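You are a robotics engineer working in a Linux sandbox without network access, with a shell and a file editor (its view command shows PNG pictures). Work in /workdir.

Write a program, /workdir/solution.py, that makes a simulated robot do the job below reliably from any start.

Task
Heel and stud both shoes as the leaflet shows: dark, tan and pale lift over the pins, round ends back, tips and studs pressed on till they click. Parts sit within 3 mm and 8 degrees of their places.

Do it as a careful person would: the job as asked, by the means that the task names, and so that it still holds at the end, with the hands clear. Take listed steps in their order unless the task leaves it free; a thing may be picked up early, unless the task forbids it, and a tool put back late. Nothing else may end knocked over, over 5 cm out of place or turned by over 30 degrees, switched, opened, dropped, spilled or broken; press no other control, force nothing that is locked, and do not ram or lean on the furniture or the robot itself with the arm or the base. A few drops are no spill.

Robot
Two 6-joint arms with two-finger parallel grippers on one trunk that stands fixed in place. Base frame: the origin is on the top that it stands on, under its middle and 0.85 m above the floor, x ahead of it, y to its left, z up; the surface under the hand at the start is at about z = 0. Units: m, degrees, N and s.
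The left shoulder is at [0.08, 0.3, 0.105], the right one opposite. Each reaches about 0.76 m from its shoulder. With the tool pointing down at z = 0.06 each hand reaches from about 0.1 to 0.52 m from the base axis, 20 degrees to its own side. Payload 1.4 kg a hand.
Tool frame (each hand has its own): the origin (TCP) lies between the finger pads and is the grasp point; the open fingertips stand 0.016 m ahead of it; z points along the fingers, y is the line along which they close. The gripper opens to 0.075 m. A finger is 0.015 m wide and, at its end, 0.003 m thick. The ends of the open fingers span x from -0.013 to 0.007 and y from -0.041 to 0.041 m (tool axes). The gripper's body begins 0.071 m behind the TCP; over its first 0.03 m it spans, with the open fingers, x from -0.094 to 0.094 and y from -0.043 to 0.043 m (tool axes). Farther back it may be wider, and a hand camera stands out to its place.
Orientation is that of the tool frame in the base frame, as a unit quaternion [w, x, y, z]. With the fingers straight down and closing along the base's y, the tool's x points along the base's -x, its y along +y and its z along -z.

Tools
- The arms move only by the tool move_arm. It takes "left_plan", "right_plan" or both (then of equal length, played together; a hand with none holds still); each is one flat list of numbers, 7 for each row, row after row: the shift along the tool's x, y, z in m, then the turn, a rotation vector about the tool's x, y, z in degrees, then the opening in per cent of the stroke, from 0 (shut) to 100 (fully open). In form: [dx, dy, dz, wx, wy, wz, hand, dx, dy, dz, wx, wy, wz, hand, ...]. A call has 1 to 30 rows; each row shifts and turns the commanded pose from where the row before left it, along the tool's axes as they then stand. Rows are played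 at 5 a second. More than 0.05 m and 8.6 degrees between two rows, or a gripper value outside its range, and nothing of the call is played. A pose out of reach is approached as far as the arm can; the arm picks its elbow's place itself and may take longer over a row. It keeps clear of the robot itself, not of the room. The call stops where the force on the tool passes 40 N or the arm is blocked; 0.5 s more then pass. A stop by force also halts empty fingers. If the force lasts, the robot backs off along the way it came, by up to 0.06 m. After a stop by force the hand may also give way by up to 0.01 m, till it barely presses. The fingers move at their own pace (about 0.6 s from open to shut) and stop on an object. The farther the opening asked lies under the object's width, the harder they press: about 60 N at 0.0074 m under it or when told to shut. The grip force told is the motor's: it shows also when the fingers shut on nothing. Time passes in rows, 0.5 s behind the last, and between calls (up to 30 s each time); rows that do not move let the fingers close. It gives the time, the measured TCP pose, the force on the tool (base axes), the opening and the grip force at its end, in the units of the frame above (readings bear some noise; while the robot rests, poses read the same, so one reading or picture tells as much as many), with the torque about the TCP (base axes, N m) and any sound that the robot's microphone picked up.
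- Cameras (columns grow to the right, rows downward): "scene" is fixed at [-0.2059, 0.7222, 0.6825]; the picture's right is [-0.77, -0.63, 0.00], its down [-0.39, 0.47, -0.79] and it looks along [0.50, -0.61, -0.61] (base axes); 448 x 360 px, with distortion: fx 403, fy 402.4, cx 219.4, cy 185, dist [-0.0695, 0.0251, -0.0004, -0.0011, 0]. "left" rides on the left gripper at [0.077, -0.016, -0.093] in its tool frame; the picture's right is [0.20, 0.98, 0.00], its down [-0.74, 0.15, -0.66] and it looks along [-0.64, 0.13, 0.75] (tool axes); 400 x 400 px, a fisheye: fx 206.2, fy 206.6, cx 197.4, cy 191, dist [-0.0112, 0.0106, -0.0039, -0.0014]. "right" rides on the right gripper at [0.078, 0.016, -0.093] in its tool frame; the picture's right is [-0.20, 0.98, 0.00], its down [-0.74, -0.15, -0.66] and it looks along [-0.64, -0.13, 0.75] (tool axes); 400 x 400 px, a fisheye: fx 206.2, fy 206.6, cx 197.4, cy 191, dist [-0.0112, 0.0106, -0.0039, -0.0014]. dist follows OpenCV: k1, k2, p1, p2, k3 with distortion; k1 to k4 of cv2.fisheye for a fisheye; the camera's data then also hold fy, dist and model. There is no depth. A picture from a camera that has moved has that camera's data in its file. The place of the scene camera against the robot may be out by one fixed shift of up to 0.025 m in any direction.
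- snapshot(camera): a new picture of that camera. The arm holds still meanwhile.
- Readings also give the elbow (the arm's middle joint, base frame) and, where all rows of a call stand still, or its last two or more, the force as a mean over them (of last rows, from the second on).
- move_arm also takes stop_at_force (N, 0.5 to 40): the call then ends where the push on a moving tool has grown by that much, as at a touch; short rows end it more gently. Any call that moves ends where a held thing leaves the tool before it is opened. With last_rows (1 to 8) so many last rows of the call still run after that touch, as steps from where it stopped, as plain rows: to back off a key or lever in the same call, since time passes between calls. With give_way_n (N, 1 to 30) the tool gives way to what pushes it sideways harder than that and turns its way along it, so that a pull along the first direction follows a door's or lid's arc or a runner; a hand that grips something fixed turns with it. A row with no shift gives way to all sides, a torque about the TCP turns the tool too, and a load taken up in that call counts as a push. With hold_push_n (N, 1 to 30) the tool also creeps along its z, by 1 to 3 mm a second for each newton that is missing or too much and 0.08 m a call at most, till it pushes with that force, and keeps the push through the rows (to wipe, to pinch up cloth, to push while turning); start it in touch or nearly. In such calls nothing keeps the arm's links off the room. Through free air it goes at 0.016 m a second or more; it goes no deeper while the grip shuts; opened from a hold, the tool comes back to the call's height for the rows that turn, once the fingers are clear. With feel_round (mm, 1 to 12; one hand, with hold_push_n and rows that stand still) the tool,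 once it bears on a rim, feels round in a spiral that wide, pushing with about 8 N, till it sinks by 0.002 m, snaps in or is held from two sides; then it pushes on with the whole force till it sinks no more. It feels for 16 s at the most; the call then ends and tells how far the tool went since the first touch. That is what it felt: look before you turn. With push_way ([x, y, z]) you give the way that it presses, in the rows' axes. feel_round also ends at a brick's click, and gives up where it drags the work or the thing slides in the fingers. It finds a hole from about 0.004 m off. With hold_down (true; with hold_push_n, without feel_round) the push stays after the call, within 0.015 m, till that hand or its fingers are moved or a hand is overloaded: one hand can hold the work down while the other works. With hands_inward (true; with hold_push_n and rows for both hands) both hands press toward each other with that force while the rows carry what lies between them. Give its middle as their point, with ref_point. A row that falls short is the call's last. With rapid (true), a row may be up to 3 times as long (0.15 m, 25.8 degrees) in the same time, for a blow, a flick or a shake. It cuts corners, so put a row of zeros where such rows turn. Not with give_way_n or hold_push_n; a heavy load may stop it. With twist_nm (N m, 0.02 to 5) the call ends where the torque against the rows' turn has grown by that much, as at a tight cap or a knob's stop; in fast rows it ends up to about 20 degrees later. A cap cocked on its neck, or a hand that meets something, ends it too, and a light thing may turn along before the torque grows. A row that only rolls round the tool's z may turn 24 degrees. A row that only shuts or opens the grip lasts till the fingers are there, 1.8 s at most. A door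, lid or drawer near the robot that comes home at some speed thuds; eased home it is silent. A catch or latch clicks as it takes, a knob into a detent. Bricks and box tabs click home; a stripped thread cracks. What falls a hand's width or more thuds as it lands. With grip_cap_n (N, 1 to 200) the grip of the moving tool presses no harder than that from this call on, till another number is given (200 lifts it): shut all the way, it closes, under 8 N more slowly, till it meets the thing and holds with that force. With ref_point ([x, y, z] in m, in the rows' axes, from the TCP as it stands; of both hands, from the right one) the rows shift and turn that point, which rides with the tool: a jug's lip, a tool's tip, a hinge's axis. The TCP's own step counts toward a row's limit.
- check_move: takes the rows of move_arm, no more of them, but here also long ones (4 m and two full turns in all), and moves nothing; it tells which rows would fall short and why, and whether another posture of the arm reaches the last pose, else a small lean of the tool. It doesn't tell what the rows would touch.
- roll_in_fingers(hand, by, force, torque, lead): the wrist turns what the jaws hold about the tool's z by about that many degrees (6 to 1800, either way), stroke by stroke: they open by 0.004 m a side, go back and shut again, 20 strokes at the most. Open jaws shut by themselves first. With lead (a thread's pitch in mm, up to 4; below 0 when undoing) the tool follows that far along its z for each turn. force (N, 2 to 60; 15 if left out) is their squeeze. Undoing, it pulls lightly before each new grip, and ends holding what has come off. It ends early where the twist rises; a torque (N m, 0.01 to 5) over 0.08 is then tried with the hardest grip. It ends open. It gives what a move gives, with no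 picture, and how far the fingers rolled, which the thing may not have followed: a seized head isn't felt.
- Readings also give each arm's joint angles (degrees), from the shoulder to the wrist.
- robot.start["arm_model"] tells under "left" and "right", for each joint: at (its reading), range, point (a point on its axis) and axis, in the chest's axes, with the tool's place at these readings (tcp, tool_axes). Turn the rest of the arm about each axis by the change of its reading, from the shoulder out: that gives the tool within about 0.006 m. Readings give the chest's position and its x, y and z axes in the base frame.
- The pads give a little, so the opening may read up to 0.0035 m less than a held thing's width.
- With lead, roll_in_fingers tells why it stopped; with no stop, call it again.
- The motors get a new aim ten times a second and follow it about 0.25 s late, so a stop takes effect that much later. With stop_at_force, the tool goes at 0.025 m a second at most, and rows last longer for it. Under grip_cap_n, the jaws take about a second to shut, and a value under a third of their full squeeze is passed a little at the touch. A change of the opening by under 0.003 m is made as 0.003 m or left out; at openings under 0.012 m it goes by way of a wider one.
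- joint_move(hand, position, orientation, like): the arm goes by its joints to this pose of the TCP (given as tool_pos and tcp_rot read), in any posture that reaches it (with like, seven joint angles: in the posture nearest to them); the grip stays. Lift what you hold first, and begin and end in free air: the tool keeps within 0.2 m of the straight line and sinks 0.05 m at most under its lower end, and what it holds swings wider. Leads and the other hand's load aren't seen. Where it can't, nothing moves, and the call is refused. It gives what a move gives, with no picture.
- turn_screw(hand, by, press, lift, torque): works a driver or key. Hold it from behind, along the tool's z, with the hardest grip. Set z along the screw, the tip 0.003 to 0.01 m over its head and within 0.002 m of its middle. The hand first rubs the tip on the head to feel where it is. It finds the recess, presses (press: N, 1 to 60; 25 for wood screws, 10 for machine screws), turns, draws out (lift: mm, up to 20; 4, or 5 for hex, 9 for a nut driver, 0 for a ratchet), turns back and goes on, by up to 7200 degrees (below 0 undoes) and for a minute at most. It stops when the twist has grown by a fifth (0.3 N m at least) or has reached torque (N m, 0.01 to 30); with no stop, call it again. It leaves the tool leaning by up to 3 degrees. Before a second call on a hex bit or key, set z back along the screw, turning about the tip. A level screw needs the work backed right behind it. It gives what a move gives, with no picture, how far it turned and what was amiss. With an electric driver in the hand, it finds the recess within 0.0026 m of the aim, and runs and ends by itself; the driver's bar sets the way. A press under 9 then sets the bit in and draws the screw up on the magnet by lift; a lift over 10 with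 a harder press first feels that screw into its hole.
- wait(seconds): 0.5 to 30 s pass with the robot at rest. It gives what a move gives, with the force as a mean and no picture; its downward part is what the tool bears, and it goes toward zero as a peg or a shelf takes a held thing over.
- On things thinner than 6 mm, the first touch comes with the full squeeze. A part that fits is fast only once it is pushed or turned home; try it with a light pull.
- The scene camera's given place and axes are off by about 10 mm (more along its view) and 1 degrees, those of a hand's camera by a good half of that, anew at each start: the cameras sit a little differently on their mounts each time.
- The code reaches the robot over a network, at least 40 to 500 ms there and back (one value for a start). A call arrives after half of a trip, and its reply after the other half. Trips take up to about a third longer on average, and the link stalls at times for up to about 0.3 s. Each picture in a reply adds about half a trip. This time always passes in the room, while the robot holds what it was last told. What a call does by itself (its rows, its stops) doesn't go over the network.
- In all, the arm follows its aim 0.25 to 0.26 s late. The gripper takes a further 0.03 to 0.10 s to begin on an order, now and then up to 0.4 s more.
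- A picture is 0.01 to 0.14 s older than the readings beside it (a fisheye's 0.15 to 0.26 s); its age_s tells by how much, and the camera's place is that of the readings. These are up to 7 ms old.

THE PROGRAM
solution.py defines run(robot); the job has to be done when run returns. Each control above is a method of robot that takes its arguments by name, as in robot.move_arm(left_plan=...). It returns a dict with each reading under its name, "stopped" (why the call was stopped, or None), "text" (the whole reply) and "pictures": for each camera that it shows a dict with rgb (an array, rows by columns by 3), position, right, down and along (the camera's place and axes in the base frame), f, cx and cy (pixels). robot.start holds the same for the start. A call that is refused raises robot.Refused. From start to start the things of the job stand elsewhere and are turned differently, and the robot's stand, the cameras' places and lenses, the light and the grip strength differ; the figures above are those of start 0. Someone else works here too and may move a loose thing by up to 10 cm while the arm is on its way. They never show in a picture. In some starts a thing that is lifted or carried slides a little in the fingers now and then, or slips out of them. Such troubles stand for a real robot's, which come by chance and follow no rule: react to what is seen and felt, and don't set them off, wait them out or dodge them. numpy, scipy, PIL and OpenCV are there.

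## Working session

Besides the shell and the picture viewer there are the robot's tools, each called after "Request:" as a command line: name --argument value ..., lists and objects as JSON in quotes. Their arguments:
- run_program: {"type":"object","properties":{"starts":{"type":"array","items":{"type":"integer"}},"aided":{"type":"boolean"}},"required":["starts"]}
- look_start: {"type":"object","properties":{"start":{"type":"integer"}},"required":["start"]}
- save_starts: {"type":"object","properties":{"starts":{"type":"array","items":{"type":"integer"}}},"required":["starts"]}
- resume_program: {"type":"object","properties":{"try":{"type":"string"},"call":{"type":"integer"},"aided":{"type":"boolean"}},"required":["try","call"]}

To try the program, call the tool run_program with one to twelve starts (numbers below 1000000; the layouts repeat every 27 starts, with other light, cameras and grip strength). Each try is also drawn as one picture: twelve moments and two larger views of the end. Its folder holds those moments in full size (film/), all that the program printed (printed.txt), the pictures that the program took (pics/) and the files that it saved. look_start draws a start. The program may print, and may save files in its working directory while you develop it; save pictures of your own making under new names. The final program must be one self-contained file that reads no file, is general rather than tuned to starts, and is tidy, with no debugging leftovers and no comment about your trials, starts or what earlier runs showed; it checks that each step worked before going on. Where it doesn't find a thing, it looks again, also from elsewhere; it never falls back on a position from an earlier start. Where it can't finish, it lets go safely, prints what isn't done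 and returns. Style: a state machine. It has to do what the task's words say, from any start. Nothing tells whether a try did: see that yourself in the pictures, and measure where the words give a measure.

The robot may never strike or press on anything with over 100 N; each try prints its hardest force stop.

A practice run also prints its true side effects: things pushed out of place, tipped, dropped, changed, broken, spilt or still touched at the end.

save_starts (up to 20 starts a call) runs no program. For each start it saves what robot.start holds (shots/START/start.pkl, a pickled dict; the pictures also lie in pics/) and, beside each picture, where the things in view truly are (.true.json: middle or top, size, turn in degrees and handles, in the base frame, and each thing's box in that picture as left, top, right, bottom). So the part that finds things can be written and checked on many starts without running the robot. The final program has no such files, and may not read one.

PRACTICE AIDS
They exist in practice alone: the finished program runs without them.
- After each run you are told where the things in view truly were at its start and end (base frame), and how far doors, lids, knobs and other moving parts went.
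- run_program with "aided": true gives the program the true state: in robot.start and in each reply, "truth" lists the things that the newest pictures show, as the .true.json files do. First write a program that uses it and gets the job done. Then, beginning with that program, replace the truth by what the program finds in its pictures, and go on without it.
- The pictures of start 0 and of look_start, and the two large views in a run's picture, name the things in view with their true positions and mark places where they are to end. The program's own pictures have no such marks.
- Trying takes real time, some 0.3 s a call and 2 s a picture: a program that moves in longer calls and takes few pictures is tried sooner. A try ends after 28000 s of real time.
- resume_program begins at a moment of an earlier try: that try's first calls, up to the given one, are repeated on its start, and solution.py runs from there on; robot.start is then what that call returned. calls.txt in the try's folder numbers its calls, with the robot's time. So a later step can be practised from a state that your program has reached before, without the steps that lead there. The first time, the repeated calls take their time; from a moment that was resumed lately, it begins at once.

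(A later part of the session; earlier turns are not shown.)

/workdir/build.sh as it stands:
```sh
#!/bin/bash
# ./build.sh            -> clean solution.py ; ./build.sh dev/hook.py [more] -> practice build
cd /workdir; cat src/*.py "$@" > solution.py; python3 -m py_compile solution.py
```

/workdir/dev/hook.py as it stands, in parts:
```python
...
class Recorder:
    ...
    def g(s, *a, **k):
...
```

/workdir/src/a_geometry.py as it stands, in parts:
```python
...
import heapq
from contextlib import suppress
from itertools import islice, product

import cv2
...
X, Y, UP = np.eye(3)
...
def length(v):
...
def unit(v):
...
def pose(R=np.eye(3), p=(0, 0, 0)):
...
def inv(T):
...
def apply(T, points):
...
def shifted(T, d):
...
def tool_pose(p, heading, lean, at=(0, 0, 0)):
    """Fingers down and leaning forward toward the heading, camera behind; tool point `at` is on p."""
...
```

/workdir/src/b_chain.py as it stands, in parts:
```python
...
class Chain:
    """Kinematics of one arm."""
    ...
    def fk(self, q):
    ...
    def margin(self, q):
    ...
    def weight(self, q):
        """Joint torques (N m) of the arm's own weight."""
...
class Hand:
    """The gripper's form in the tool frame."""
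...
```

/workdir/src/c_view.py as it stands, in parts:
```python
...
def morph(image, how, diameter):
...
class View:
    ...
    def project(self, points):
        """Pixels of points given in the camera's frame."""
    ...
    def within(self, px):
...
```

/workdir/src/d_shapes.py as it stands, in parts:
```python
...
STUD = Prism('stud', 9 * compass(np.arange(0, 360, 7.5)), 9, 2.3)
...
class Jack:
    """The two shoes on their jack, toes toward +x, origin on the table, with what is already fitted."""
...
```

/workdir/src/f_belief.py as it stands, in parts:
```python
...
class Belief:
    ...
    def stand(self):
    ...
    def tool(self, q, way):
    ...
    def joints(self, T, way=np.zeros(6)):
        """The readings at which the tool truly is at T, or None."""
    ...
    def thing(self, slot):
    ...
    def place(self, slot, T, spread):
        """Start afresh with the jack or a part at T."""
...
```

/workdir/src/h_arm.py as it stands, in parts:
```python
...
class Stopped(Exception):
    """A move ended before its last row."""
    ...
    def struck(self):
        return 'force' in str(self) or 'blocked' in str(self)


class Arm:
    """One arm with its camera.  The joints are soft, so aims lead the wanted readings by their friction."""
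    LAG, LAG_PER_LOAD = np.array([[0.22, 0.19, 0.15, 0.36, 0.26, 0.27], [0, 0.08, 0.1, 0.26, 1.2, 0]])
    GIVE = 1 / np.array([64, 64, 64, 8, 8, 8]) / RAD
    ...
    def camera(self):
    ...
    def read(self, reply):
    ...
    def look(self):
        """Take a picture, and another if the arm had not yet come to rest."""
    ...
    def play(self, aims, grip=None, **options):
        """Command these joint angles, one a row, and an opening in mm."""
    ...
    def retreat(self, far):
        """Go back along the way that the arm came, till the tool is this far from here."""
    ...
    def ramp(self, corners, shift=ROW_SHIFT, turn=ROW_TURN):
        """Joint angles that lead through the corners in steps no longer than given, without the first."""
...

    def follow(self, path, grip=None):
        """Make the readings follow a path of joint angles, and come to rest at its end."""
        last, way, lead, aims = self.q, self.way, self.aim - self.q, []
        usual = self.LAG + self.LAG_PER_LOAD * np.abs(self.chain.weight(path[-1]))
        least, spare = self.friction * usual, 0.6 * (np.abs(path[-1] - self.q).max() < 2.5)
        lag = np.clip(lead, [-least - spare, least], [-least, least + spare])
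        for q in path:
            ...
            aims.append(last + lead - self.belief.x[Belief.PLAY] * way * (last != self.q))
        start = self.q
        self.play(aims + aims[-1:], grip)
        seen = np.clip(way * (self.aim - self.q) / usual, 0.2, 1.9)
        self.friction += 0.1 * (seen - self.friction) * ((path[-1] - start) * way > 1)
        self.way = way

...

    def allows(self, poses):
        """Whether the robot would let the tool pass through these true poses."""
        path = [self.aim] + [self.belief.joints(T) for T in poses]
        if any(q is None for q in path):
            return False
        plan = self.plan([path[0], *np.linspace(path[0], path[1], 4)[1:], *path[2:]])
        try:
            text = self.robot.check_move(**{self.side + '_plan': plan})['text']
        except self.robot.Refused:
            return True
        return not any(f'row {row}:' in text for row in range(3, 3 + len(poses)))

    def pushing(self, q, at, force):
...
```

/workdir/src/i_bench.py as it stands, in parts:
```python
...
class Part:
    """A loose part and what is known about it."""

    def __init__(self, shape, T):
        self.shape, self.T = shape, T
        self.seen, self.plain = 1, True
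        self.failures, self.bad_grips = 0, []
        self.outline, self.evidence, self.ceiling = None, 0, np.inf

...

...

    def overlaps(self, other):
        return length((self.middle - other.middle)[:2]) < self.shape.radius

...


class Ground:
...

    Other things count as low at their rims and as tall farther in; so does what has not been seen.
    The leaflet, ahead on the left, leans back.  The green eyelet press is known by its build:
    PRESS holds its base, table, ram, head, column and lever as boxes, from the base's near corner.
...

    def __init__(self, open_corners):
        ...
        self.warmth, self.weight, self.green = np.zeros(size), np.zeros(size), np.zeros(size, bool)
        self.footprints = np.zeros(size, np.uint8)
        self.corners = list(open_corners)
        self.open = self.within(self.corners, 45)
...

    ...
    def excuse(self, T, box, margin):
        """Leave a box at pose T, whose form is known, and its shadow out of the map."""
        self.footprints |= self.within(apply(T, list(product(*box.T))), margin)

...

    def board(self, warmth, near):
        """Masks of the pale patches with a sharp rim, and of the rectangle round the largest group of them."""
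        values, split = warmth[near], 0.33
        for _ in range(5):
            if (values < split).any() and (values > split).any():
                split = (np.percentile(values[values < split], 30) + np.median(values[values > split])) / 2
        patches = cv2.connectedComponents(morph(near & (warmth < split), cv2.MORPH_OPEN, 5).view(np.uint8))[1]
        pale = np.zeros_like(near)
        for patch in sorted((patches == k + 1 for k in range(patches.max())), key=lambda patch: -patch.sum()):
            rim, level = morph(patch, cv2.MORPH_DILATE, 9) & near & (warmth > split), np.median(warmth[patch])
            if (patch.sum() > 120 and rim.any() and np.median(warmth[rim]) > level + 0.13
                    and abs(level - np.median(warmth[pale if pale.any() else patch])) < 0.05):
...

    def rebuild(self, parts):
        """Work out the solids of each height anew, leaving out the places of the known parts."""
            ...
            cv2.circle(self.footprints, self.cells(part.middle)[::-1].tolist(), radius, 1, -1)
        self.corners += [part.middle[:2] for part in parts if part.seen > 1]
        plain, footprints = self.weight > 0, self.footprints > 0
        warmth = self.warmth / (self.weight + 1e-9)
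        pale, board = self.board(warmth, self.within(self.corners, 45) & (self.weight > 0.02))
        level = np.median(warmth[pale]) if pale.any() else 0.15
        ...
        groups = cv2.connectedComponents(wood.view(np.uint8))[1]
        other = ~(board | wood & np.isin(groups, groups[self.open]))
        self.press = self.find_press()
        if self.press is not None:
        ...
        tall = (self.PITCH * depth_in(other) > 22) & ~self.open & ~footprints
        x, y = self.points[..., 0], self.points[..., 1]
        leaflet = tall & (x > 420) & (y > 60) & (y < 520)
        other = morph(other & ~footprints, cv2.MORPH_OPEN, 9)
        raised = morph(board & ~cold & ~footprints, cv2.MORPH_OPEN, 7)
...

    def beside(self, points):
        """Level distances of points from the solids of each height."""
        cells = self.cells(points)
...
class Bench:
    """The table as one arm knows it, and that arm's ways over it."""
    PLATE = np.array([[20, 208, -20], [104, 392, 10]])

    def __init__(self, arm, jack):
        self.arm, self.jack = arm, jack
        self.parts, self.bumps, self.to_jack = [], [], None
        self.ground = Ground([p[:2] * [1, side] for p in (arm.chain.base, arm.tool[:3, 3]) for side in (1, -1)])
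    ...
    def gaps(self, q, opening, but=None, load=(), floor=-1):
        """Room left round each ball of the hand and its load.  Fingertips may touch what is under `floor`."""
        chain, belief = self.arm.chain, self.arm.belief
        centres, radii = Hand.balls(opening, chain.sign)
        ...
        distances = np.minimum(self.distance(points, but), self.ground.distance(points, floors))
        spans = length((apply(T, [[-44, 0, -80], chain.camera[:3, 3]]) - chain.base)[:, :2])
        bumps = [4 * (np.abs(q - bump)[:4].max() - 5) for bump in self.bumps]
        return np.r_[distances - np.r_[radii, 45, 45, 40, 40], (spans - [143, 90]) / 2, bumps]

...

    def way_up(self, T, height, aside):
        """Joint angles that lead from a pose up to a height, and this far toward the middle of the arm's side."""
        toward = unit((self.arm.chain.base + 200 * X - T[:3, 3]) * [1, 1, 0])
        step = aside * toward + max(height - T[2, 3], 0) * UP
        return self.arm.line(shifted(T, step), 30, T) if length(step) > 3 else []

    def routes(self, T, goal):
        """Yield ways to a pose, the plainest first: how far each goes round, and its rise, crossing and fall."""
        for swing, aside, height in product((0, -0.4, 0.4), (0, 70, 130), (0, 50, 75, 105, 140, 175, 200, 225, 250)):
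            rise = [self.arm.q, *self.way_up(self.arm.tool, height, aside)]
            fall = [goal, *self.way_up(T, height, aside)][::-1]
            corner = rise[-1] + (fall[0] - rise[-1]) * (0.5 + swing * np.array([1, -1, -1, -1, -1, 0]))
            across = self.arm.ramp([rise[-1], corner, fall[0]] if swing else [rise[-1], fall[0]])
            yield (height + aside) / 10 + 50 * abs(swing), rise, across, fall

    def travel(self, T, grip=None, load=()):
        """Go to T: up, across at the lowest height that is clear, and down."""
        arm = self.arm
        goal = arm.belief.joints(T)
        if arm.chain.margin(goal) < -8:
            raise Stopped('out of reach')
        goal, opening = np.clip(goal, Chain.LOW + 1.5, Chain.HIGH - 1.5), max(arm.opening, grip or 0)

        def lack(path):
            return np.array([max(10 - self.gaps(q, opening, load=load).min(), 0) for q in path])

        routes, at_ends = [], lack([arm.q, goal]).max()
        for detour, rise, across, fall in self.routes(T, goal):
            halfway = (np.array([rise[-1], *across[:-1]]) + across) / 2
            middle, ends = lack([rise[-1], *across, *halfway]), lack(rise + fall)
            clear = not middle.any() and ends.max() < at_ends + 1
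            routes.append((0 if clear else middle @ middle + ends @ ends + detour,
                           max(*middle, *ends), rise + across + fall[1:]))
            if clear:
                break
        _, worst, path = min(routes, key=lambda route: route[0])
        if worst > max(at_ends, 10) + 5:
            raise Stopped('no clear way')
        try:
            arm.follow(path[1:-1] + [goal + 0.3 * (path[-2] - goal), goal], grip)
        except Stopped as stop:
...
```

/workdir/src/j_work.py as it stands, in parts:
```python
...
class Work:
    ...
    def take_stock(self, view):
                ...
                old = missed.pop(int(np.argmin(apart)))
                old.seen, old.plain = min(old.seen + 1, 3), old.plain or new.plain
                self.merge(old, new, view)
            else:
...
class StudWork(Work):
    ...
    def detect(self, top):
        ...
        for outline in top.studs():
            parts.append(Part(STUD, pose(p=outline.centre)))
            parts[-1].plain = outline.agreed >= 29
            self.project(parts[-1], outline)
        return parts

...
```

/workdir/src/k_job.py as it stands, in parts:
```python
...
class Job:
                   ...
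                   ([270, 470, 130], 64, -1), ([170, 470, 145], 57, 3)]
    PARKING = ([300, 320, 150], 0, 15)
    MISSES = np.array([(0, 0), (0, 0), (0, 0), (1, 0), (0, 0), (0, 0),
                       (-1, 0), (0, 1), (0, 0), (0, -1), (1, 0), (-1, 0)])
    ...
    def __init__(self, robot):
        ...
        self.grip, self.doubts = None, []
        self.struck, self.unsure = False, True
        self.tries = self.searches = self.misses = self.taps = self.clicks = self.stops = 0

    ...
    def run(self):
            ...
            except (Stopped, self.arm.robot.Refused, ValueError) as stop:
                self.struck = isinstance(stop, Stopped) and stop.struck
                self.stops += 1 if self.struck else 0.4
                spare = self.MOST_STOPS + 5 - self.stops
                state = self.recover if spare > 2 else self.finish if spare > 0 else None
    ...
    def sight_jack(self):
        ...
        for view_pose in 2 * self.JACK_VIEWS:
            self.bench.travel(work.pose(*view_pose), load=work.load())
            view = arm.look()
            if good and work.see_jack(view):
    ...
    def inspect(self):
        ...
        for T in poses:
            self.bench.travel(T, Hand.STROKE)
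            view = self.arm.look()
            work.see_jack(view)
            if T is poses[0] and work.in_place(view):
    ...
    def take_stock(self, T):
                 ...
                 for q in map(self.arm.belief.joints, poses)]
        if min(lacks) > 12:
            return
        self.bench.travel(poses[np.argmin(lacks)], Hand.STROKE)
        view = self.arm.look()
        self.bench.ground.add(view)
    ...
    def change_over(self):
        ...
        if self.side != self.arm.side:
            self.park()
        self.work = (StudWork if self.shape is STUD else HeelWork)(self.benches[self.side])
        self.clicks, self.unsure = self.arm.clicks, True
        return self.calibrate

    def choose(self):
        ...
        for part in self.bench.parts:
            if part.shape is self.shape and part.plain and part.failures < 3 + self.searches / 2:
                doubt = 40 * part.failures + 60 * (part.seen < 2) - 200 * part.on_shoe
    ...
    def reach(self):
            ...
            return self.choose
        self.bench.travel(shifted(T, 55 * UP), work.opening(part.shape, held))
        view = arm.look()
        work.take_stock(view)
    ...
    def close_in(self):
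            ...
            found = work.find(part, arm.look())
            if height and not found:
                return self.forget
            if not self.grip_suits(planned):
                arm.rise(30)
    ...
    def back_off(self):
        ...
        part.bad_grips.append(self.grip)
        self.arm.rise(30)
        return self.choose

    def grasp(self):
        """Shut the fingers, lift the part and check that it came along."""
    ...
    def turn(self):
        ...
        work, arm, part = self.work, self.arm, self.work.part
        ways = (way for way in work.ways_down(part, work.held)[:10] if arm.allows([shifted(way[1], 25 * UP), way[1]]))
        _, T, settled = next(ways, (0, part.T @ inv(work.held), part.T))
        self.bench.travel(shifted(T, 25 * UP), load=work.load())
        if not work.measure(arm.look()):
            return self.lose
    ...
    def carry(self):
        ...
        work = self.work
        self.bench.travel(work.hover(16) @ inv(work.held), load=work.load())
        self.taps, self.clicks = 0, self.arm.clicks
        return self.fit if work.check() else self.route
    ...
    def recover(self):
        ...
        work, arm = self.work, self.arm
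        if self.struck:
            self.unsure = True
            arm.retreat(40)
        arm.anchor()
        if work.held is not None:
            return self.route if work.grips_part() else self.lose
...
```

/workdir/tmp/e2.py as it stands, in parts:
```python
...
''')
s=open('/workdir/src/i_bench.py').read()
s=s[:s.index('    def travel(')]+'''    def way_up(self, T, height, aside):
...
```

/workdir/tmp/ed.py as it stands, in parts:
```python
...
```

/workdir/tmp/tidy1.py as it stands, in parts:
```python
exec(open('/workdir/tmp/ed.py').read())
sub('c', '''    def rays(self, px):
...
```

```bash
cd /workdir && cp -r src tmp/src_031 && cat > tmp/e1.py <<'P'
exec(open('/workdir/tmp/ed.py').read())
sub('a', 'from contextlib import suppress\n', 'from contextlib import suppress\nfrom functools import cache\n')
sub('h', '''    def follow(self, path, grip=None):
        """Make the readings follow a path of joint angles, and come to rest at its end."""
        last, way, lead, aims = self.q, self.way, self.aim - self.q, []
        usual = self.LAG + self.LAG_PER_LOAD * np.abs(self.chain.weight(path[-1]))
        least, spare = self.friction * usual, 0.6 * (np.abs(path[-1] - self.q).max() < 2.5)
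''', '''    def usual_lag(self, q):
        return self.LAG + self.LAG_PER_LOAD * np.abs(self.chain.weight(q))

    def leading(self, path):
        """The aims that make the readings follow a path of joint angles, and the way that each joint turns last."""
        last, way, lead, aims = self.q, self.way, self.aim - self.q, []
        least, spare = self.friction * self.usual_lag(path[-1]), 0.6 * (np.abs(path[-1] - self.q).max() < 2.5)
''', '''        start = self.q
        self.play(aims + aims[-1:], grip)
        seen = np.clip(way * (self.aim - self.q) / usual, 0.2, 1.9)
''', '''        return aims, way

    def follow(self, path, grip=None):
        """Go along a path of joint angles, come to rest at its end, and learn the joints' friction from that."""
        start, (aims, way) = self.q, self.leading(path)
        self.play(aims + aims[-1:], grip)
        seen = np.clip(way * (self.aim - self.q) / self.usual_lag(path[-1]), 0.2, 1.9)
''', '''    def allows(self, poses):
        """Whether the robot would let the tool pass through these true poses."""
        path = [self.aim] + [self.belief.joints(T) for T in poses]
        if any(q is None for q in path):
            return False
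        plan = self.plan([path[0], *np.linspace(path[0], path[1], 4)[1:], *path[2:]])
        try:
            text = self.robot.check_move(**{self.side + '_plan': plan})['text']
        except self.robot.Refused:
            return True
        return not any(f'row {row}:' in text for row in range(3, 3 + len(poses)))
''', '''    def objection(self, aims):
        """What the robot says about playing these aims."""
        try:
            return self.robot.check_move(**{self.side + '_plan': self.plan([self.aim, *aims])})['text']
        except self.robot.Refused:
            return ''

    def passes(self, path):
        """Whether the robot would let the arm follow a path of joint angles."""
        aims = self.leading(path)[0]
        return 'fall short' not in self.objection(aims[::-(len(aims) // 31 + 1)][::-1])

    def allows(self, poses):
        """Whether the robot would let the tool pass through these true poses, once it is at the first."""
        path = [self.belief.joints(T) for T in poses]
        if any(q is None for q in path):
            return False
        text = self.objection([*np.linspace(self.aim, path[0], 4)[1:], *path[1:]])
        return not any(f'row {row}:' in text for row in range(3, 3 + len(poses)))
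''', '''        return 'force' in str(self) or 'blocked' in str(self)
''', '''        return 'force' in str(self) or 'blocked' in str(self)

    @property
    def short(self):
        return str(self) == 'fell short'
''')
s=open('src/i_bench.py').read()
s=s[:s.index('    def way_up(self')]+'''    def way_up(self, T, height, aside):
        """Joint angles from a pose up to a height, and toward the middle of the arm's side or (below 0) outward."""
        toward = unit((self.arm.chain.base + 200 * X * (aside > 0) - T[:3, 3]) * [1, 1, 0])
        step = aside * toward + max(height - T[2, 3], 0) * UP
        return self.arm.line(shifted(T, step), 30, T) if length(step) > 3 else []

    def routes(self, T, goal, lack):
        """Yield the ways to a pose that are clear enough, the best first: up, across in a line or a bow, and down."""
        arm = self.arm
        ends, at_ends = ((arm.tool, arm.q), (T, goal)), lack([arm.q, goal])

        def price(path, excused=0):
            lacks = lack(path)
            excess = np.maximum(lacks - excused, 0)
            return np.inf if lacks.max() > max(*at_ends, 10) + 5 else excess @ (excess + 8)

        @cache
        def leg(end, height, aside):
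            path = [ends[end][1], *self.way_up(ends[end][0], height, aside)]
            return path, price(path, at_ends[end])

        heights = [0] + [height for height in self.HEIGHTS if height > min(arm.tool[2, 3], T[2, 3]) + 3]
        queue = sorted((height / 10 + sum(20 + abs(a) / 10 for a in asides if a) + 100 * abs(bow), 0, height, asides, bow)
                       for height, asides, bow in product(heights, product(self.ASIDES, repeat=2), (0, -0.4, 0.4)))
        crossings = 0
        while queue and queue[0][0] < np.inf:
            cost, stage, height, asides, bow = heapq.heappop(queue)
            (rise, up), (fall, down) = (leg(end, height, aside) for end, aside in enumerate(asides))
            if stage == 0:
                heapq.heappush(queue, (cost + up + down, 1, height, asides, bow))
            elif stage == 2 or crossings < 70:
                corner = rise[-1] + (fall[-1] - rise[-1]) * (0.5 + bow * np.array([1, -1, -1, -1, -1, 0]))
                across = [rise[-1], *arm.ramp([rise[-1], corner, fall[-1]] if bow else [rise[-1], fall[-1]])]
                if stage == 2:
                    path = rise[:-1] + across + fall[-2::-1]
                    yield path[1:-1] + [goal + 0.3 * (path[-2] - goal), goal]
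                else:
                    crossings += 1
                    halfway = np.add(across[:-1], across[1:]) / 2
                    heapq.heappush(queue, (cost + price([*across, *halfway]), 2, height, asides, bow))

    def way_to(self, T, grip=None, load=()):
        """Joint angles along the best way to a pose that the robot allows, or None."""
        arm = self.arm
        goal, opening = arm.belief.joints(T), max(arm.opening, grip or 0)
        if arm.chain.margin(goal) < -8:
            return None

        def lack(path):
            return np.array([max(10 - self.gaps(q, opening, load=load).min(), 0) for q in path])

        routes = self.routes(T, np.clip(goal, Chain.LOW + 1.5, Chain.HIGH - 1.5), lack)
        return next(filter(arm.passes, islice(routes, 20)), None)

    def drive(self, path, grip=None):
        """Follow a way, and remember it and where the arm struck something on it."""
        arm = self.arm
        self.came = [arm.q, *path]
        try:
            arm.follow(path, grip)
        except Stopped as stop:
            self.bumps += [arm.q] * stop.struck
            raise
        arm.anchor()
        if np.abs(arm.q - path[-1]).max() > 6:
            arm.aim = arm.q.copy()
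            raise Stopped('fell short')

    def park(self, load=()):
        """Go to the open middle of the arm's side.  An arm that is hemmed in first goes back the way it came."""
        T = tool_pose([300, 320 * self.arm.chain.sign, 150], 0, 15)
        path = self.way_to(T, load=load)
        if path is None and self.came:
            nearest = length(np.array(self.came) - self.arm.q).argmin()
            self.drive(self.arm.ramp([self.arm.q, *self.came[nearest::-1]]))
            self.came, path = [], self.way_to(T, load=load)
        if path is not None:
            self.drive(path)

    def travel(self, T, grip=None, load=()):
        """Go to a pose, if need be by way of the parking place.  False if there is no way."""
        path = self.way_to(T, grip, load)
        if path is None:
            self.park(load)
            path = self.way_to(T, grip, load)
        if path is not None:
            self.drive(path, grip)
        return path is not None
'''
open('src/i_bench.py','w').write(s)
sub('i', '''    PLATE = np.array([[20, 208, -20], [104, 392, 10]])
''', '''    PLATE = np.array([[20, 208, -20], [104, 392, 10]])
    HEIGHTS, ASIDES = (50, 75, 105, 140, 175, 200, 225, 250), (0, 70, 130, -50)
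''', 'self.parts, self.bumps, self.to_jack = [], [], None', 'self.parts, self.bumps, self.came, self.to_jack = [], [], [], None',
'''    """A loose part and what is known about it."""
''', '''    """A loose part and what is known about it.

    It is `plain` once its form has shown clearly, and `low` once it is known not to be a knob on some tall thing.
    """
''', '''        self.seen, self.plain = 1, True
''', '''        self.seen, self.plain, self.low, self.sightline = 1, True, True, None
''', '''    def overlaps(self, other):
''', '''    def confirm(self, other, eye):
        """Take in that a later picture, from this eye, shows the same part."""
        self.seen, self.plain = min(self.seen + 1, 3), self.plain or other.plain
        if not self.low:
            below, above = length(np.cross(self.sightline - eye, unit(other.middle - eye)))
            self.low = other.low or above > below + 8

    def overlaps(self, other):
''', '''    Other things count as low at their rims and as tall farther in; so does what has not been seen.
''', '''    Other things count as low at their rims and as tall farther in; so does what has not been seen,
    and what lies well beyond the farthest part, since a cream housing looks much like wood.
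''', 'for part in parts if part.seen > 1]', 'for part in parts if part.seen > 1 and part.low]',
'''        other = ~(board | wood & np.isin(groups, groups[self.open]))
''', '''        x, y = self.points[..., 0], self.points[..., 1]
        other = ~(board | wood & np.isin(groups, groups[self.open]) & (x < np.max(self.corners, 0)[0] + 95))
''', '''        x, y = self.points[..., 0], self.points[..., 1]
        leaflet''', '''        leaflet''', '''    def beside(self, points):
''', '''    def is_open(self, point):
        """Whether a point lies between the arms' bases and their hands' first places, where no device can stand."""
        return self.open[tuple(self.cells(point))]

    def beside(self, points):
''')
sub('j', '''                old.seen, old.plain = min(old.seen + 1, 3), old.plain or new.plain
''', '''                old.confirm(new, eye)
''', '''            parts.append(Part(STUD, pose(p=outline.centre)))
            parts[-1].plain = outline.agreed >= 29
            self.project(parts[-1], outline)
''', '''            part = Part(STUD, pose(p=outline.centre))
            self.project(part, outline)
            part.plain, part.low = outline.agreed >= 29, self.bench.ground.is_open(part.middle)
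            part.sightline = part.middle + np.outer([0, 45], outline.toward / outline.toward[2])
            parts.append(part)
''')
sub('k', '''    PARKING = ([300, 320, 150], 0, 15)
''', '', '''        self.struck, self.unsure = False, True
''', '''        self.stop, self.unsure = None, True
''', '''                self.struck = isinstance(stop, Stopped) and stop.struck
                self.stops += 1 if self.struck else 0.4
''', '''                self.stop = stop if isinstance(stop, Stopped) else Stopped('refused')
                self.stops += 1 if self.stop.struck else 0.4
''', '''            self.bench.travel(work.pose(*view_pose), load=work.load())
''', '''            if not self.bench.travel(work.pose(*view_pose), load=work.load()):
                continue
''', '''            self.bench.travel(T, Hand.STROKE)
            view = self.arm.look()
''', '''            if not self.bench.travel(T, Hand.STROKE):
                continue
            view = self.arm.look()
''', '''        if min(lacks) > 12:
            return
        self.bench.travel(poses[np.argmin(lacks)], Hand.STROKE)
''', '''        if min(lacks) > 12 or not self.bench.travel(poses[np.argmin(lacks)], Hand.STROKE):
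            return
''', '''            self.park()
        self.work = (''', '''            self.bench.park()
        self.work = (''', 'if part.shape is self.shape and part.plain and part.failures', 'if part.shape is self.shape and part.plain and part.low and part.failures',
'''        self.bench.travel(shifted(T, 55 * UP), work.opening(part.shape, held))
''', '''        if not self.bench.travel(shifted(T, 55 * UP), work.opening(part.shape, held)):
            return self.back_off
''', '''        self.arm.rise(30)
        return self.choose

    def grasp''', '''        if length(self.arm.tool[:3, 3] - part.middle) < 45:
            self.arm.rise(30)
        return self.choose

    def grasp''', '''            if height and not found:
                return self.forget
''', '''            if height and not found:
                return self.back_off
''', '''        ways = (way for way in work.ways_down(part, work.held)[:10] if arm.allows([shifted(way[1], 25 * UP), way[1]]))
        _, T, settled = next(ways, (0, part.T @ inv(work.held), part.T))
        self.bench.travel(shifted(T, 25 * UP), load=work.load())
''', '''        for _, T, settled in work.ways_down(part, work.held)[:10] + [(0, part.T @ inv(work.held), part.T)]:
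            over = shifted(T, 25 * UP)
            if (settled is part.T or arm.allows([over, T])) and self.bench.travel(over, load=work.load()):
                break
        else:
            raise Stopped('no way to lay the part down')
''', '''        self.bench.travel(work.hover(16) @ inv(work.held), load=work.load())
''', '''        if not self.bench.travel(work.hover(16) @ inv(work.held), load=work.load()):
            self.tries += 1
            return self.turn
''', '''        if self.struck:
            self.unsure = True
            arm.retreat(40)
        arm.anchor()
''', '''        if self.stop.struck:
            self.unsure = True
            arm.retreat(40)
        arm.anchor()
        if self.stop.short and arm.tool[2, 3] > 40:
            self.bench.park(work.load())
''', '''        self.park()

    def park(self):
        self.bench.travel(self.work.pose(*self.PARKING), Hand.STROKE)
''', '''        self.bench.park()
''')
P
python3 tmp/e1.py && ./build.sh && awk 'length>120{print FILENAME": "FNR": "length}' src/*.py; cat tmp/dry.py | head -60
```

```text
src/i_bench.py: 266: 122
# kinematic dry run with the start pictures
import pickle,json,sys,numpy as np,os,importlib.util
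os.chdir('/workdir/tmp'); sp=importlib.util.spec_from_file_location('sol','/workdir/solution.py'); S=importlib.util.module_from_spec(sp); sp.loader.exec_module(S)
from scipy.spatial.transform import Rotation
st=sys.argv[1]
class R:
    class Refused(Exception): pass
    def __init__(s):
        s.start=pickle.load(open(f'/workdir/shots/{st}/start.pkl','rb')); s.start['truth']=[x for x in json.load(open(f'/workdir/shots/{st}/pics/000_scene.true.json'))['things']+json.load(open(f'/workdir/shots/{st}/pics/000_right.true.json'))['things'] if 'yaw' in x]
        s.T={k:S.pose(Rotation.from_quat(np.roll(s.start[k+'_tcp_rot'],-1)).as_matrix(),np.array(s.start[k+'_tool_pos'])*1000) for k in('left','right')}; s.t=0; s.o={'left':.075,'right':.075}
    def rep(s):
        r={'stopped':None,'clock':s.t,'text':''}
        for k,T in s.T.items(): r[k+'_tool_pos']=T[:3,3]/1000; r[k+'_tcp_rot']=np.roll(Rotation.from_matrix(T[:3,:3]).as_quat(),1); r[k+'_opening']=s.o[k]
        return r
    def move_arm(s,**kw):
        for k in s.T:
            for row in np.reshape(kw.get(k+'_plan',[]),(-1,7)):
                assert np.linalg.norm(row[:3])<.05 and np.linalg.norm(row[3:6])<8.6
                s.T[k]=s.T[k]@S.pose(S.rot(row[3:6]),row[:3]*1000); s.t+=.2; s.o[k]=row[6]*.00075
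        s.t+=.7; return s.rep()
    def joint_move(s,**kw): s.t+=1; return s.rep()
    def snapshot(s,camera):
        p=dict(s.start['pictures'][camera]); C=s.T[camera]@S.Chain(camera).camera; p.update(position=C[:3,3]/1000,right=C[:3,0],down=C[:3,1],along=C[:3,2],rgb=p['rgb']*0+100); return {'pictures':{camera:p}}
S.run(R())
```

```bash
cd /workdir && cat > tmp/e2.py <<'P'
exec(open('/workdir/tmp/ed.py').read())
sub('h','''        aims = self.leading(path)[0]
        return 'fall short' not in self.objection(aims[::-(len(aims) // 31 + 1)][::-1])
''','''        aims, pace = self.leading(path)[0], (len(path) + 29) // 30
        return 'fall short' not in self.objection(aims[::-pace][::-1])
''')
sub('k','if self.stop.short and arm.tool[2, 3] > 40:','if self.stop.short:')
sub('i','''        queue = sorted((height / 10 + sum(20 + abs(a) / 10 for a in asides if a) + 100 * abs(bow), 0, height, asides, bow)
''','''        queue = sorted((height / 10 + np.abs(asides).sum() / 3 + 100 * abs(bow), 0, height, asides, bow)
''')
sub('tmp/dry.py','''    def joint_move''','''    def check_move(s,**kw): return {'text':'every row is in reach'}
    def joint_move''')
P
python3 tmp/e2.py && ./build.sh && python3 tmp/dry.py 0 | cut -c1-80; cat > tmp/t_noway2.py <<'P'
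exec(open('/workdir/tmp/replay.py').read())
import time
np.set_printoptions(precision=0,suppress=True,linewidth=200)
Arm.passes=lambda s,p:True
def show(b,T,op,load=()):
    t=time.time(); p=b.way_to(T,op,load); t=time.time()-t
    if p is None: return print('    none %.1fs'%t)
    G=[b.gaps(q,op or b.arm.opening,load=load).min() for q in p]; P=np.array([b.arm.chain.fk(q)[:3,3] for q in p])
    cam=min(length((apply(b.arm.chain.fk(q),b.arm.chain.camera[:3,3])-b.arm.chain.base)[:2]) for q in p)
    print('    %.1fs rows %d min gap %.0f cam r %.0f top %.0f via'%(t,len(p),min(G),cam,P[:,2].max()),P[len(p)//4],P[len(p)//2],P[3*len(p)//4])
for run,n in [('031_start100',126),('031_start91',468),('031_start91',470),('031_start91',611),('031_start82',378),('031_start93',418),('031_start95',781),('031_start95',783),('031_start83',696),('031_start85',507)]:
    j=snap(run,n); w=j.work; b=j.bench; arm=j.arm
    if w.held is None: T,held=w.grip_pose(w.part,j.grip); T=shifted(T,55*UP); op=max(arm.opening,w.opening(w.part.shape,held))
    else: T=shifted(w.ways_down(w.part,w.held)[0][1],25*UP); op=None
    print(run,n,'from',arm.tool[:3,3],'to',T[:3,3]); show(b,T,op,w.load())
    H=tool_pose([300,320*arm.chain.sign,150],0,15); show(b,H,None,w.load()); arm.q=arm.belief.joints(H); show(b,T,op,w.load())
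P
python3 tmp/t_noway2.py
```

```text
Not done: dark lift on the left shoe, dark lift on the right shoe, tan lift on t
031_start100 126 from [290. 301. 144.] to [238. 475.  81.]
    1.4s rows 17 min gap -4 cam r 88 top 181 via [208. 381. 175.] [214. 447. 174.] [246. 482. 157.]
    0.0s rows 8 min gap 27 cam r 149 top 153 via [300. 310. 148.] [304. 315. 150.] [309. 321. 152.]
    1.1s rows 17 min gap -4 cam r 91 top 230 via [250. 330. 228.] [215. 453. 228.] [246. 481. 173.]
031_start91 468 from [ 158. -168.   60.] to [ 189. -442.   79.]
    2.6s rows 25 min gap 2 cam r 98 top 187 via [ 246. -192.  181.] [ 267. -323.  183.] [ 243. -349.  162.]
    0.4s rows 11 min gap 14 cam r 130 top 152 via [ 188. -132.  127.] [ 250. -173.  149.] [ 302. -281.  152.]
    0.0s rows 12 min gap 12 cam r 136 top 146 via [ 261. -389.  128.] [ 229. -424.  111.] [ 199. -446.   92.]
031_start91 470 from [ 158. -169.   60.] to [ 164. -173.   80.]
    2.2s rows 26 min gap 0 cam r 89 top 265 via [ 197. -124.  256.] [ 245. -199.  250.] [ 218. -212.  205.]
    0.3s rows 11 min gap 14 cam r 130 top 152 via [ 187. -133.  127.] [ 249. -174.  149.] [ 302. -281.  152.]
    0.1s rows 15 min gap 0 cam r 89 top 147 via [ 291. -249.  129.] [ 255. -184.  106.] [ 202. -132.   84.]
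031_start91 611 from [247. -34. 187.] to [ 185. -458.   77.]
    none 1.9s
    0.0s rows 9 min gap 25 cam r 149 top 188 via [ 317. -140.  176.] [ 329. -218.  166.] [ 320. -291.  157.]
    none 1.1s
031_start82 378 from [294. 113. 174.] to [ 410. -392.   77.]
    none 1.0s
    0.0s rows 14 min gap 10 cam r 147 top 176 via [369. -31. 173.] [ 375. -178.  165.] [ 341. -269.  156.]
    0.5s rows 8 min gap 0 cam r 151 top 148 via [ 318. -344.  146.] [ 368. -367.  121.] [ 406. -385.   84.]
031_start93 418 from [ 237. -202.   67.] to [ 175. -157.   80.]
    0.5s rows 10 min gap 5 cam r 97 top 109 via [ 293. -178.  107.] [ 233. -129.  105.] [ 199. -135.   96.]
    0.1s rows 11 min gap 17 cam r 133 top 149 via [ 301. -195.   77.] [ 315. -251.  106.] [ 313. -307.  138.]
    0.2s rows 9 min gap 5 cam r 97 top 142 via [ 286. -208.  129.] [ 243. -142.  115.] [ 199. -135.   96.]
031_start95 781 from [ 391. -193.   72.] to [ 379. -200.   75.]
    none 2.5s
    1.3s rows 8 min gap 1 cam r 142 top 152 via [ 337. -221.  135.] [ 308. -265.  151.] [ 304. -316.  152.]
    0.2s rows 17 min gap 0 cam r 147 top 145 via [ 305. -284.  121.] [ 315. -261.   99.] [ 326. -250.   75.]
031_start95 783 from [ 392. -193.   72.] to [ 168. -395.   76.]
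    none 2.3s
    1.4s rows 9 min gap 1 cam r 142 top 153 via [ 367. -208.  131.] [ 306. -234.  153.] [ 307. -295.  152.]
    0.2s rows 14 min gap 3 cam r 100 top 146 via [ 263. -333.  125.] [ 231. -344.   95.] [ 200. -369.   80.]
031_start83 696 from [ 583. -228.   88.] to [ 310. -407.   75.]
    none 1.7s
    none 2.9s
    0.2s rows 16 min gap -3 cam r 146 top 146 via [ 295. -337.  118.] [ 288. -345.   95.] [ 296. -369.   81.]
031_start85 507 from [ 266. -301.   58.] to [ 399. -294.   44.]
    0.0s rows 17 min gap 10 cam r 93 top 70 via [ 275. -316.   64.] [ 310. -319.   70.] [ 352. -312.   63.]
    0.0s rows 5 min gap 16 cam r 103 top 147 via [ 267. -310.  100.] [ 275. -314.  124.] [ 281. -317.  140.]
    0.2s rows 16 min gap 9 cam r 138 top 142 via [ 315. -326.  124.] [ 349. -320.  103.] [ 384. -300.   77.]
```

```bash
cd /workdir && cat > tmp/e3.py <<'P'
exec(open('/workdir/tmp/ed.py').read())
sub('i','''        spans = length((apply(T, [[-44, 0, -80], chain.camera[:3, 3]]) - chain.base)[:, :2])
''','''        spans = length((apply(chain.fk(q), [[-44, 0, -80], chain.camera[:3, 3]]) - chain.base)[:, :2])
''','(spans - [143, 90]) / 2','(spans - [143, 93]) / 2',
'''        """Room left round each ball of the hand and its load.  Fingertips may touch what is under `floor`."""
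''','''        """Room left round each ball of the hand and its load, and till the robot would refuse to come nearer its base.

        Fingertips may touch what is under `floor`.
        """
''')
P
python3 tmp/e3.py && ./build.sh; cat > tmp/t_map2.py <<'P'
exec(open('/workdir/tmp/replay.py').read())
ims=[]
for run,n in [('031_start83',689),('031_start91',468),('031_start100',126)]:
    j=snap(run,n); b=j.bench; g=b.ground
    print(run,np.max(g.corners,0)); g.corners=[c for c in g.corners if c[0]<455]
    for p in b.parts: p.low=p.middle[0]<455
    g.rebuild(b.parts); ims.append(map_picture(b,None,1.15))
cv2.imwrite('tmp/a.png',np.hstack(ims))
P
python3 tmp/t_map2.py
```

```text
031_start83 [504.98 300.  ]
031_start91 [392.7 300. ]
031_start100 [438.06 396.78]
```

View /workdir/tmp/a.png

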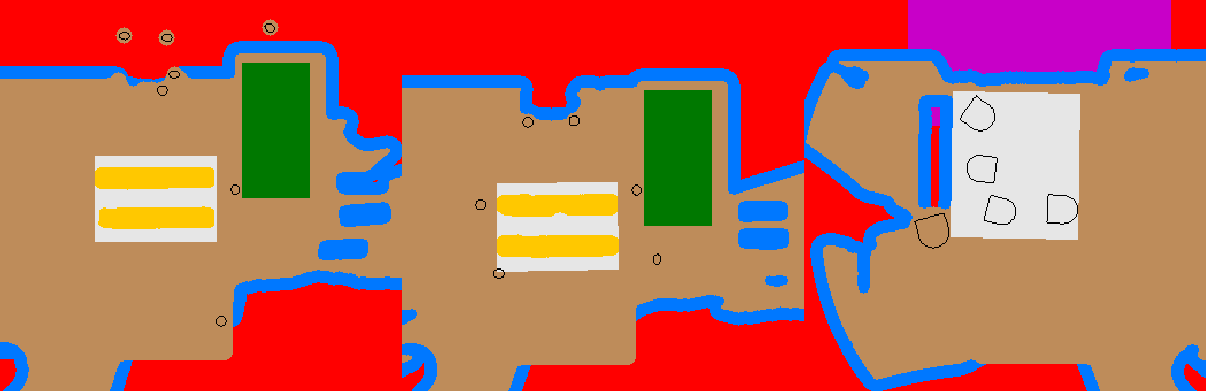

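```bash
cd /workdir && cat > tmp/e4.py <<'P'
exec(open('/workdir/tmp/ed.py').read())
sub('i','''    def board(self, warmth, near):
        """Masks of the pale patches with a sharp rim, and of the rectangle round the largest group of them."""
        values, split = warmth[near], 0.33
''','''    def board(self, warmth):
        """Masks of the pale patches near the parts, and of the rectangle round the largest group of them."""
        spread = np.vstack([np.add(self.corners, [0, side * 90]) for side in (1, -1)])
        near, wide = (self.within(corners, 45) & (self.weight > 0.02) for corners in (self.corners, spread))
        values, split = warmth[near], 0.33
''','morph(near & (warmth < split), cv2.MORPH_OPEN, 5)','morph(wide & (warmth < split), cv2.MORPH_OPEN, 5)',
'''morph(patch, cv2.MORPH_DILATE, 9) & near & (warmth''','''morph(patch, cv2.MORPH_DILATE, 9) & wide & (warmth''',
'''if (patch.sum() > 120 and rim''','''if ((patch & near).sum() > 120 and rim''',
'''self.board(warmth, self.within(self.corners, 45) & (self.weight > 0.02))''','self.board(warmth)')
P
python3 tmp/e4.py && ./build.sh; cat > tmp/t_map3.py <<'P'
# maps after the survey of each arm, rebuilt with the present source from the recorded looks
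exec(open('/workdir/tmp/replay.py').read())
import glob,types
runs=sys.argv[1:]
for run in runs:
    R=looks(run); out=[]
    for side in ('left','right'):
        rs=[r for r in R if r['side']==side]; k=next((i for i,r in enumerate(rs) if r['state']=='reach'),None)
        if k is None: continue
        ch=Chain(side); g=Ground([p*[1,s] for p in (ch.base[:2],np.array([395,295.])) for s in (1,-1)])
        g.excuse(rs[k]['J'],Jack.BASE,28)
        for r in rs[:k]: g.add(view_of(r))
        g.rebuild([]); board=g.fields[0]<0; P=g.points[board]
        t=[x for x in truths(rs[k],'board')]
        out.append('%s x %d..%d y %d..%d'%(side[0],*np.r_[P[:,0].min(),P[:,0].max(),P[:,1].min(),P[:,1].max()]) if len(P) else side+' none')
    print(run,*out,flush=True)
P
ls runs/*/looks.pkl | wc -l; ls runs/*/looks.pkl | cut -d/ -f2 | tr '\n' ' '
```

```text
38
021_start0 021_start1 021_start2 021_start24 021_start3 021_start4 021_start5 021_start6 022_start4 022_start6 023_start10 023_start11 023_start12 023_start14 023_start2 023_start7 023_start8 023_start9 024_start13 024_start15 024_start16 024_start17 024_start18 024_start19 024_start27 024_start28 024_start29 024_start30 024_start32 024_start36 027_start18 027_start23 028_start4 030_start10 030_start55 030_start57 030_start59 030_start67 
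```

```bash
cd /workdir && cat > tmp/t_map3.py <<'P'
# board rectangles after the survey of each arm: old source against the present one, from recorded looks
exec(open('/workdir/tmp/replay.py').read())
import glob
OLD={}; exec(''.join(open(f).read() for f in sorted(glob.glob('tmp/src_031/*.py'))),OLD)
for run in sys.argv[1:]:
    R=looks(run); out=[]
    for side,word in (('left','heel'),('right','sole stud')):
        rs=[r for r in R if r['side']==side]; k=next((i for i,r in enumerate(rs) if r['state']=='reach'),None)
        if k is None: continue
        ch=Chain(side); parts=[t[1][:2] for r in rs[:k] for t in truths(dict(r,J=rs[k]['J']),word) if 'board' not in t[0] and t[1][2]<40 and t[1][1]*ch.sign>0]
        for G in (OLD['Ground'],Ground):
            g=G([p*[1,s] for p in (ch.base[:2],np.array([395,295.])) for s in (1,-1)]); g.excuse(rs[k]['J'],Jack.BASE,28)
            for r in rs[:k]: g.add(view_of(r))
            g.corners+=[p for p in parts if abs(p[1])<440]; g.rebuild([]); P=g.points[g.fields[0]<0]
            out.append('%s %d..%d %d..%d'%(side[0],P[:,0].min(),P[:,0].max(),P[:,1].min(),P[:,1].max()) if len(P) else side+' none')
    print(run[4:],*out,sep=' | ',flush=True)
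P
R=$(ls runs/02[3478]*/looks.pkl runs/030*/looks.pkl | cut -d/ -f2); python3 tmp/t_map3.py $(echo "$R" | head -15) > tmp/s1.txt 2>&1 & python3 tmp/t_map3.py $(echo "$R" | tail -n +16) > tmp/s2.txt 2>&1; wait; cat tmp/s1.txt tmp/s2.txt | cut -c1-140
```

```text
start10 | l 12..544 84..518 | l 30..612 56..606 | r 174..324 -376..-166 | r 174..324 -376..-166
start11 | l 180..434 202..406 | l 180..436 202..496 | r 174..332 -382..-160 | r 174..332 -382..-160
start12 | l 176..440 220..418 | l 176..440 220..504 | r 166..322 -388..-160 | r 166..322 -388..-160
start14 | l 120..472 144..448 | l 172..448 210..510 | r 176..328 -378..-164 | r 176..328 -378..-164
start2 | l 228..484 216..422 | l 228..484 216..510 | r 218..378 -374..-166 | r 296..430 -546..-432
start7 | l 170..446 204..412 | l 184..434 206..496 | r 180..272 -374..-168 | r 180..272 -374..-168
start8 | l 184..442 206..414 | l 184..442 206..504 | r 170..330 -386..-164 | r 170..330 -386..-164
start9 | l 180..434 216..482 | l 180..434 216..506
start13 | l 188..442 224..410 | l 188..442 224..500 | r 170..328 -374..-166 | r 170..328 -374..-166
start15 | l 182..436 218..434 | l 182..440 218..522 | r 160..262 -364..-154 | r 164..262 -370..-156
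start16 | l 188..444 174..408 | l 188..444 174..498 | r 184..344 -388..-170 | r 184..344 -388..-170
start17 | l 190..440 224..410 | l 186..440 222..502
start18 | l 162..434 166..422 | l 168..432 172..508
start19 | l 230..484 216..436 | l 230..484 216..502 | r 218..372 -362..-152 | r 218..372 -362..-152
start27 | l 174..434 220..482 | l 174..434 220..500 | r 180..338 -354..-144 | r 180..338 -354..-144
start28 | l 180..460 158..442 | l 184..458 134..502 | r 180..334 -376..-166 | r 180..334 -376..-166
start29 | l 222..496 218..424 | l 230..490 224..508 | r 222..382 -376..-166 | r 222..382 -376..-166
start30 | l 180..436 224..434 | l 178..442 224..526
start32 | l 138..504 160..460 | l 182..462 164..530 | r 180..280 -368..-172 | r 182..280 -380..-172
start36 | l 186..440 216..478 | l 186..442 214..498
start18 | l 166..428 212..420 | l 164..428 212..510
start23 | l 176..436 218..472 | l 176..436 218..500 | r 176..328 -382..-170 | r 262..384 -542..-440
start4 | l 182..436 220..410 | l 180..436 218..502 | r 190..284 -354..-182 | r 190..292 -384..-182
start10 | l 14..550 82..522 | l 24..596 82..602 | r 172..324 -376..-166 | r 172..324 -376..-166
start55 | l 182..432 222..474 | l 178..436 222..522 | r 176..328 -378..-168 | r 176..328 -378..-168
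start57 | l 182..442 180..428 | l 178..456 180..518 | r 178..342 -380..-168 | r 178..342 -380..-168
start59 | l 184..446 210..456 | l 186..466 142..516 | r 182..336 -368..-172 | r 182..336 -380..-172
start67 | l 182..440 174..412 | l 182..440 174..502 | r 170..268 -374..-160 | r 170..268 -374..-160
```

```bash
cd /workdir && cat > tmp/t_map4.py <<'P'
exec(open('/workdir/tmp/replay.py').read())
ims=[]
for run,side in (('030_start10','left'),('024_start28','left'),('030_start59','left'),('023_start2','right')):
    R=looks(run); rs=[r for r in R if r['side']==side]; k=next(i for i,r in enumerate(rs) if r['state']=='reach'); ch=Chain(side)
    g=Ground([p*[1,s] for p in (ch.base[:2],np.array([395,295.])) for s in (1,-1)]); g.excuse(rs[k]['J'],Jack.BASE,28)
    for r in rs[:k]: g.add(view_of(r))
    g.corners+=[t[1][:2] for r in rs[:k] for t in truths(dict(r,J=rs[k]['J']),'heel' if side=='left' else 'sole stud') if t[1][2]<40 and 0<t[1][1]*ch.sign<440]
    w=g.warmth/(g.weight+1e-9); pale,board=g.board(w)
    im=cv2.applyColorMap(np.clip(w/0.7*255,0,255).astype(np.uint8),cv2.COLORMAP_JET); im[g.weight<0.02]//=3; im[g.weight==0]=0
    im[pale^morph(pale,cv2.MORPH_ERODE,3)]=255; im[board^morph(board,cv2.MORPH_ERODE,3)]=(255,0,255)
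    im=im[::-1,::-1][60:400]; ims.append(im[:,30:380] if ch.sign>0 else im[:,380:730])
cv2.imwrite('tmp/a.png',np.hstack(ims))
P
python3 tmp/t_map4.py
```

```text
(no output)
```

View /workdir/tmp/a.png

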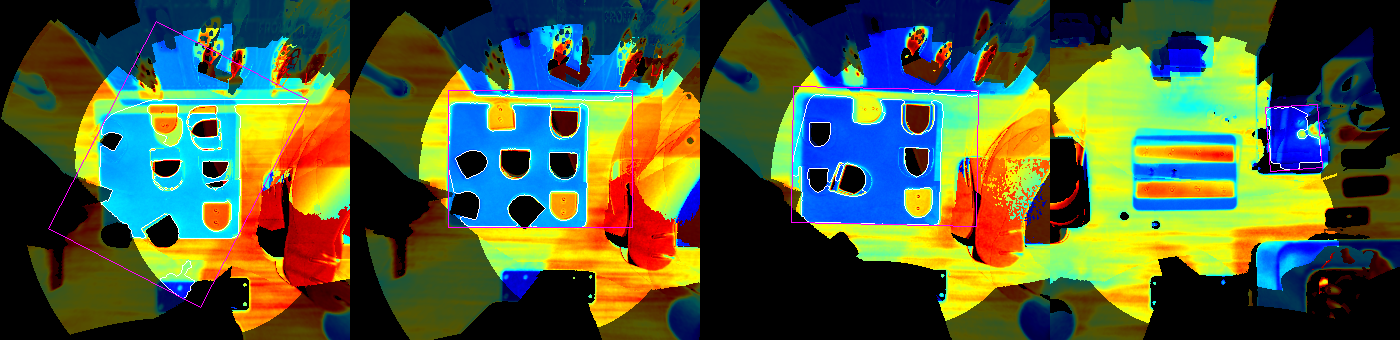

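```bash
cd /workdir && cat > tmp/e5.py <<'P'
exec(open('/workdir/tmp/ed.py').read())
s=open('src/i_bench.py').read()
a,b=s.index('    def board(self, warmth):'),s.index('    def rebuild(self, parts):')
s=s[:a]+'''    def board(self, warmth):
        """Masks of the pale patches with a sharp rim, and of the rectangle round the largest group of them.

        They are sought near the known parts; only the main patch is followed farther to the sides.
        """
        spread = np.vstack([np.add(self.corners, [0, side * 90]) for side in (1, -1)])
        near, wide = (self.within(corners, 45) & (self.weight > 0.02) & ~self.fixtures
                      for corners in (self.corners, spread))
        values, split = warmth[near], 0.33
        for _ in range(5):
            if (values < split).any() and (values > split).any():
                split = (np.percentile(values[values < split], 30) + np.median(values[values > split])) / 2
        patches = cv2.connectedComponents(morph(wide & (warmth < split), cv2.MORPH_OPEN, 5).view(np.uint8))[1]
        pale, farther = np.zeros_like(near), np.zeros_like(near)
        for patch in sorted((patches * near == k + 1 for k in range(patches.max())), key=lambda patch: -patch.sum()):
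            rim = morph(patch, cv2.MORPH_DILATE, 9) & near & (warmth > split)
            if patch.sum() <= 120 or not rim.any():
                continue
            level = np.median(warmth[patch])
            if not pale.any() and np.median(warmth[rim]) > level + 0.13:
                pale, farther = patch, morph(patches == patches[patch][0], cv2.MORPH_OPEN, 13)
            elif np.median(warmth[rim]) > level + 0.13 and abs(level - np.median(warmth[pale])) < 0.05:
                pale |= patch
        if not pale.any():
            return pale, pale
        pale |= farther
        groups = cv2.connectedComponents(morph(pale, cv2.MORPH_DILATE, 25).view(np.uint8))[1] * pale
        members = self.points[groups == np.bincount(groups[pale]).argmax(), :2]
        return pale, self.within(cv2.boxPoints(cv2.minAreaRect(members.astype(np.float32))), 0)

'''+s[b:]
open('src/i_bench.py','w').write(s)
sub('i','''        self.footprints = np.zeros(size, np.uint8)
''','''        self.fixtures, self.footprints = np.zeros(size, bool), np.zeros(size, np.uint8)
''','self.footprints |= self.within(apply(T','self.fixtures |= self.within(apply(T',
'plain, footprints = self.weight > 0, self.footprints > 0','plain, footprints = self.weight > 0, self.fixtures | (self.footprints > 0)')
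sub('tmp/t_map3.py',"g.excuse(rs[k]['J'],Jack.BASE,28)","g.excuse(rs[k]['J'],Jack.BASE,28); g.excuse(pose(),Bench.PLATE*[1,ch.sign,1],15)")
P
python3 tmp/e5.py; ./build.sh; R=$(ls runs/02[3478]*/looks.pkl runs/030*/looks.pkl | cut -d/ -f2); python3 tmp/t_map3.py $(echo "$R" | head -15) > tmp/s1.txt 2>&1 & python3 tmp/t_map3.py $(echo "$R" | tail -n +16) > tmp/s2.txt 2>&1; wait; cat tmp/s1.txt tmp/s2.txt | awk -F' \\| ' '{print $1,"|",$3,"|",($4==$5?"same "$5:$4" -> "$5)}' | cut -c1-110
```

```text
start10 | l 162..440 90..500 | same r 174..324 -376..-166
start11 | l 180..436 218..496 | same r 174..332 -382..-160
start12 | l 176..440 220..502 | r 166..322 -388..-160 -> r 166..322 -386..-160
start14 | l 180..430 218..502 | same r 176..328 -378..-164
start2 | l 228..484 218..510 | same r 218..378 -374..-166
start7 | l 184..432 208..494 | same r 180..272 -374..-168
start8 | l 184..442 226..504 | same r 170..330 -386..-164
start9 | l 180..434 216..504 | same 
start13 | l 188..442 224..500 | same r 170..328 -374..-166
start15 | l 184..440 218..512 | r 160..262 -364..-154 -> r 162..262 -370..-156
start16 | l 188..444 194..498 | same r 184..344 -388..-170
start17 | l 188..440 222..502 | same 
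start18 | l 168..426 216..510 | same 
start19 | l 230..484 218..502 | same r 218..372 -362..-152
start27 | l 174..434 220..500 | same r 180..338 -354..-144
start28 | l 180..462 134..506 | same r 180..334 -376..-166
start29 | l 232..490 226..508 | r 222..382 -376..-166 -> r 222..380 -376..-166
start30 | l 178..442 224..526 | same 
start32 | l 184..460 166..522 | r 180..280 -368..-172 -> r 180..280 -380..-172
start36 | l 186..442 216..498 | same 
start18 | l 168..426 216..508 | same 
start23 | l 176..436 218..500 | same r 176..328 -382..-170
start4 | l 180..436 220..502 | same r 190..284 -354..-182
start10 | l 162..440 84..500 | same r 172..324 -376..-166
start55 | l 178..436 222..520 | same r 176..328 -378..-168
start57 | l 180..456 186..516 | same r 178..342 -380..-168
start59 | l 184..466 150..516 | r 182..336 -368..-172 -> r 184..336 -380..-172
start67 | l 182..440 182..502 | same r 170..268 -374..-160
```

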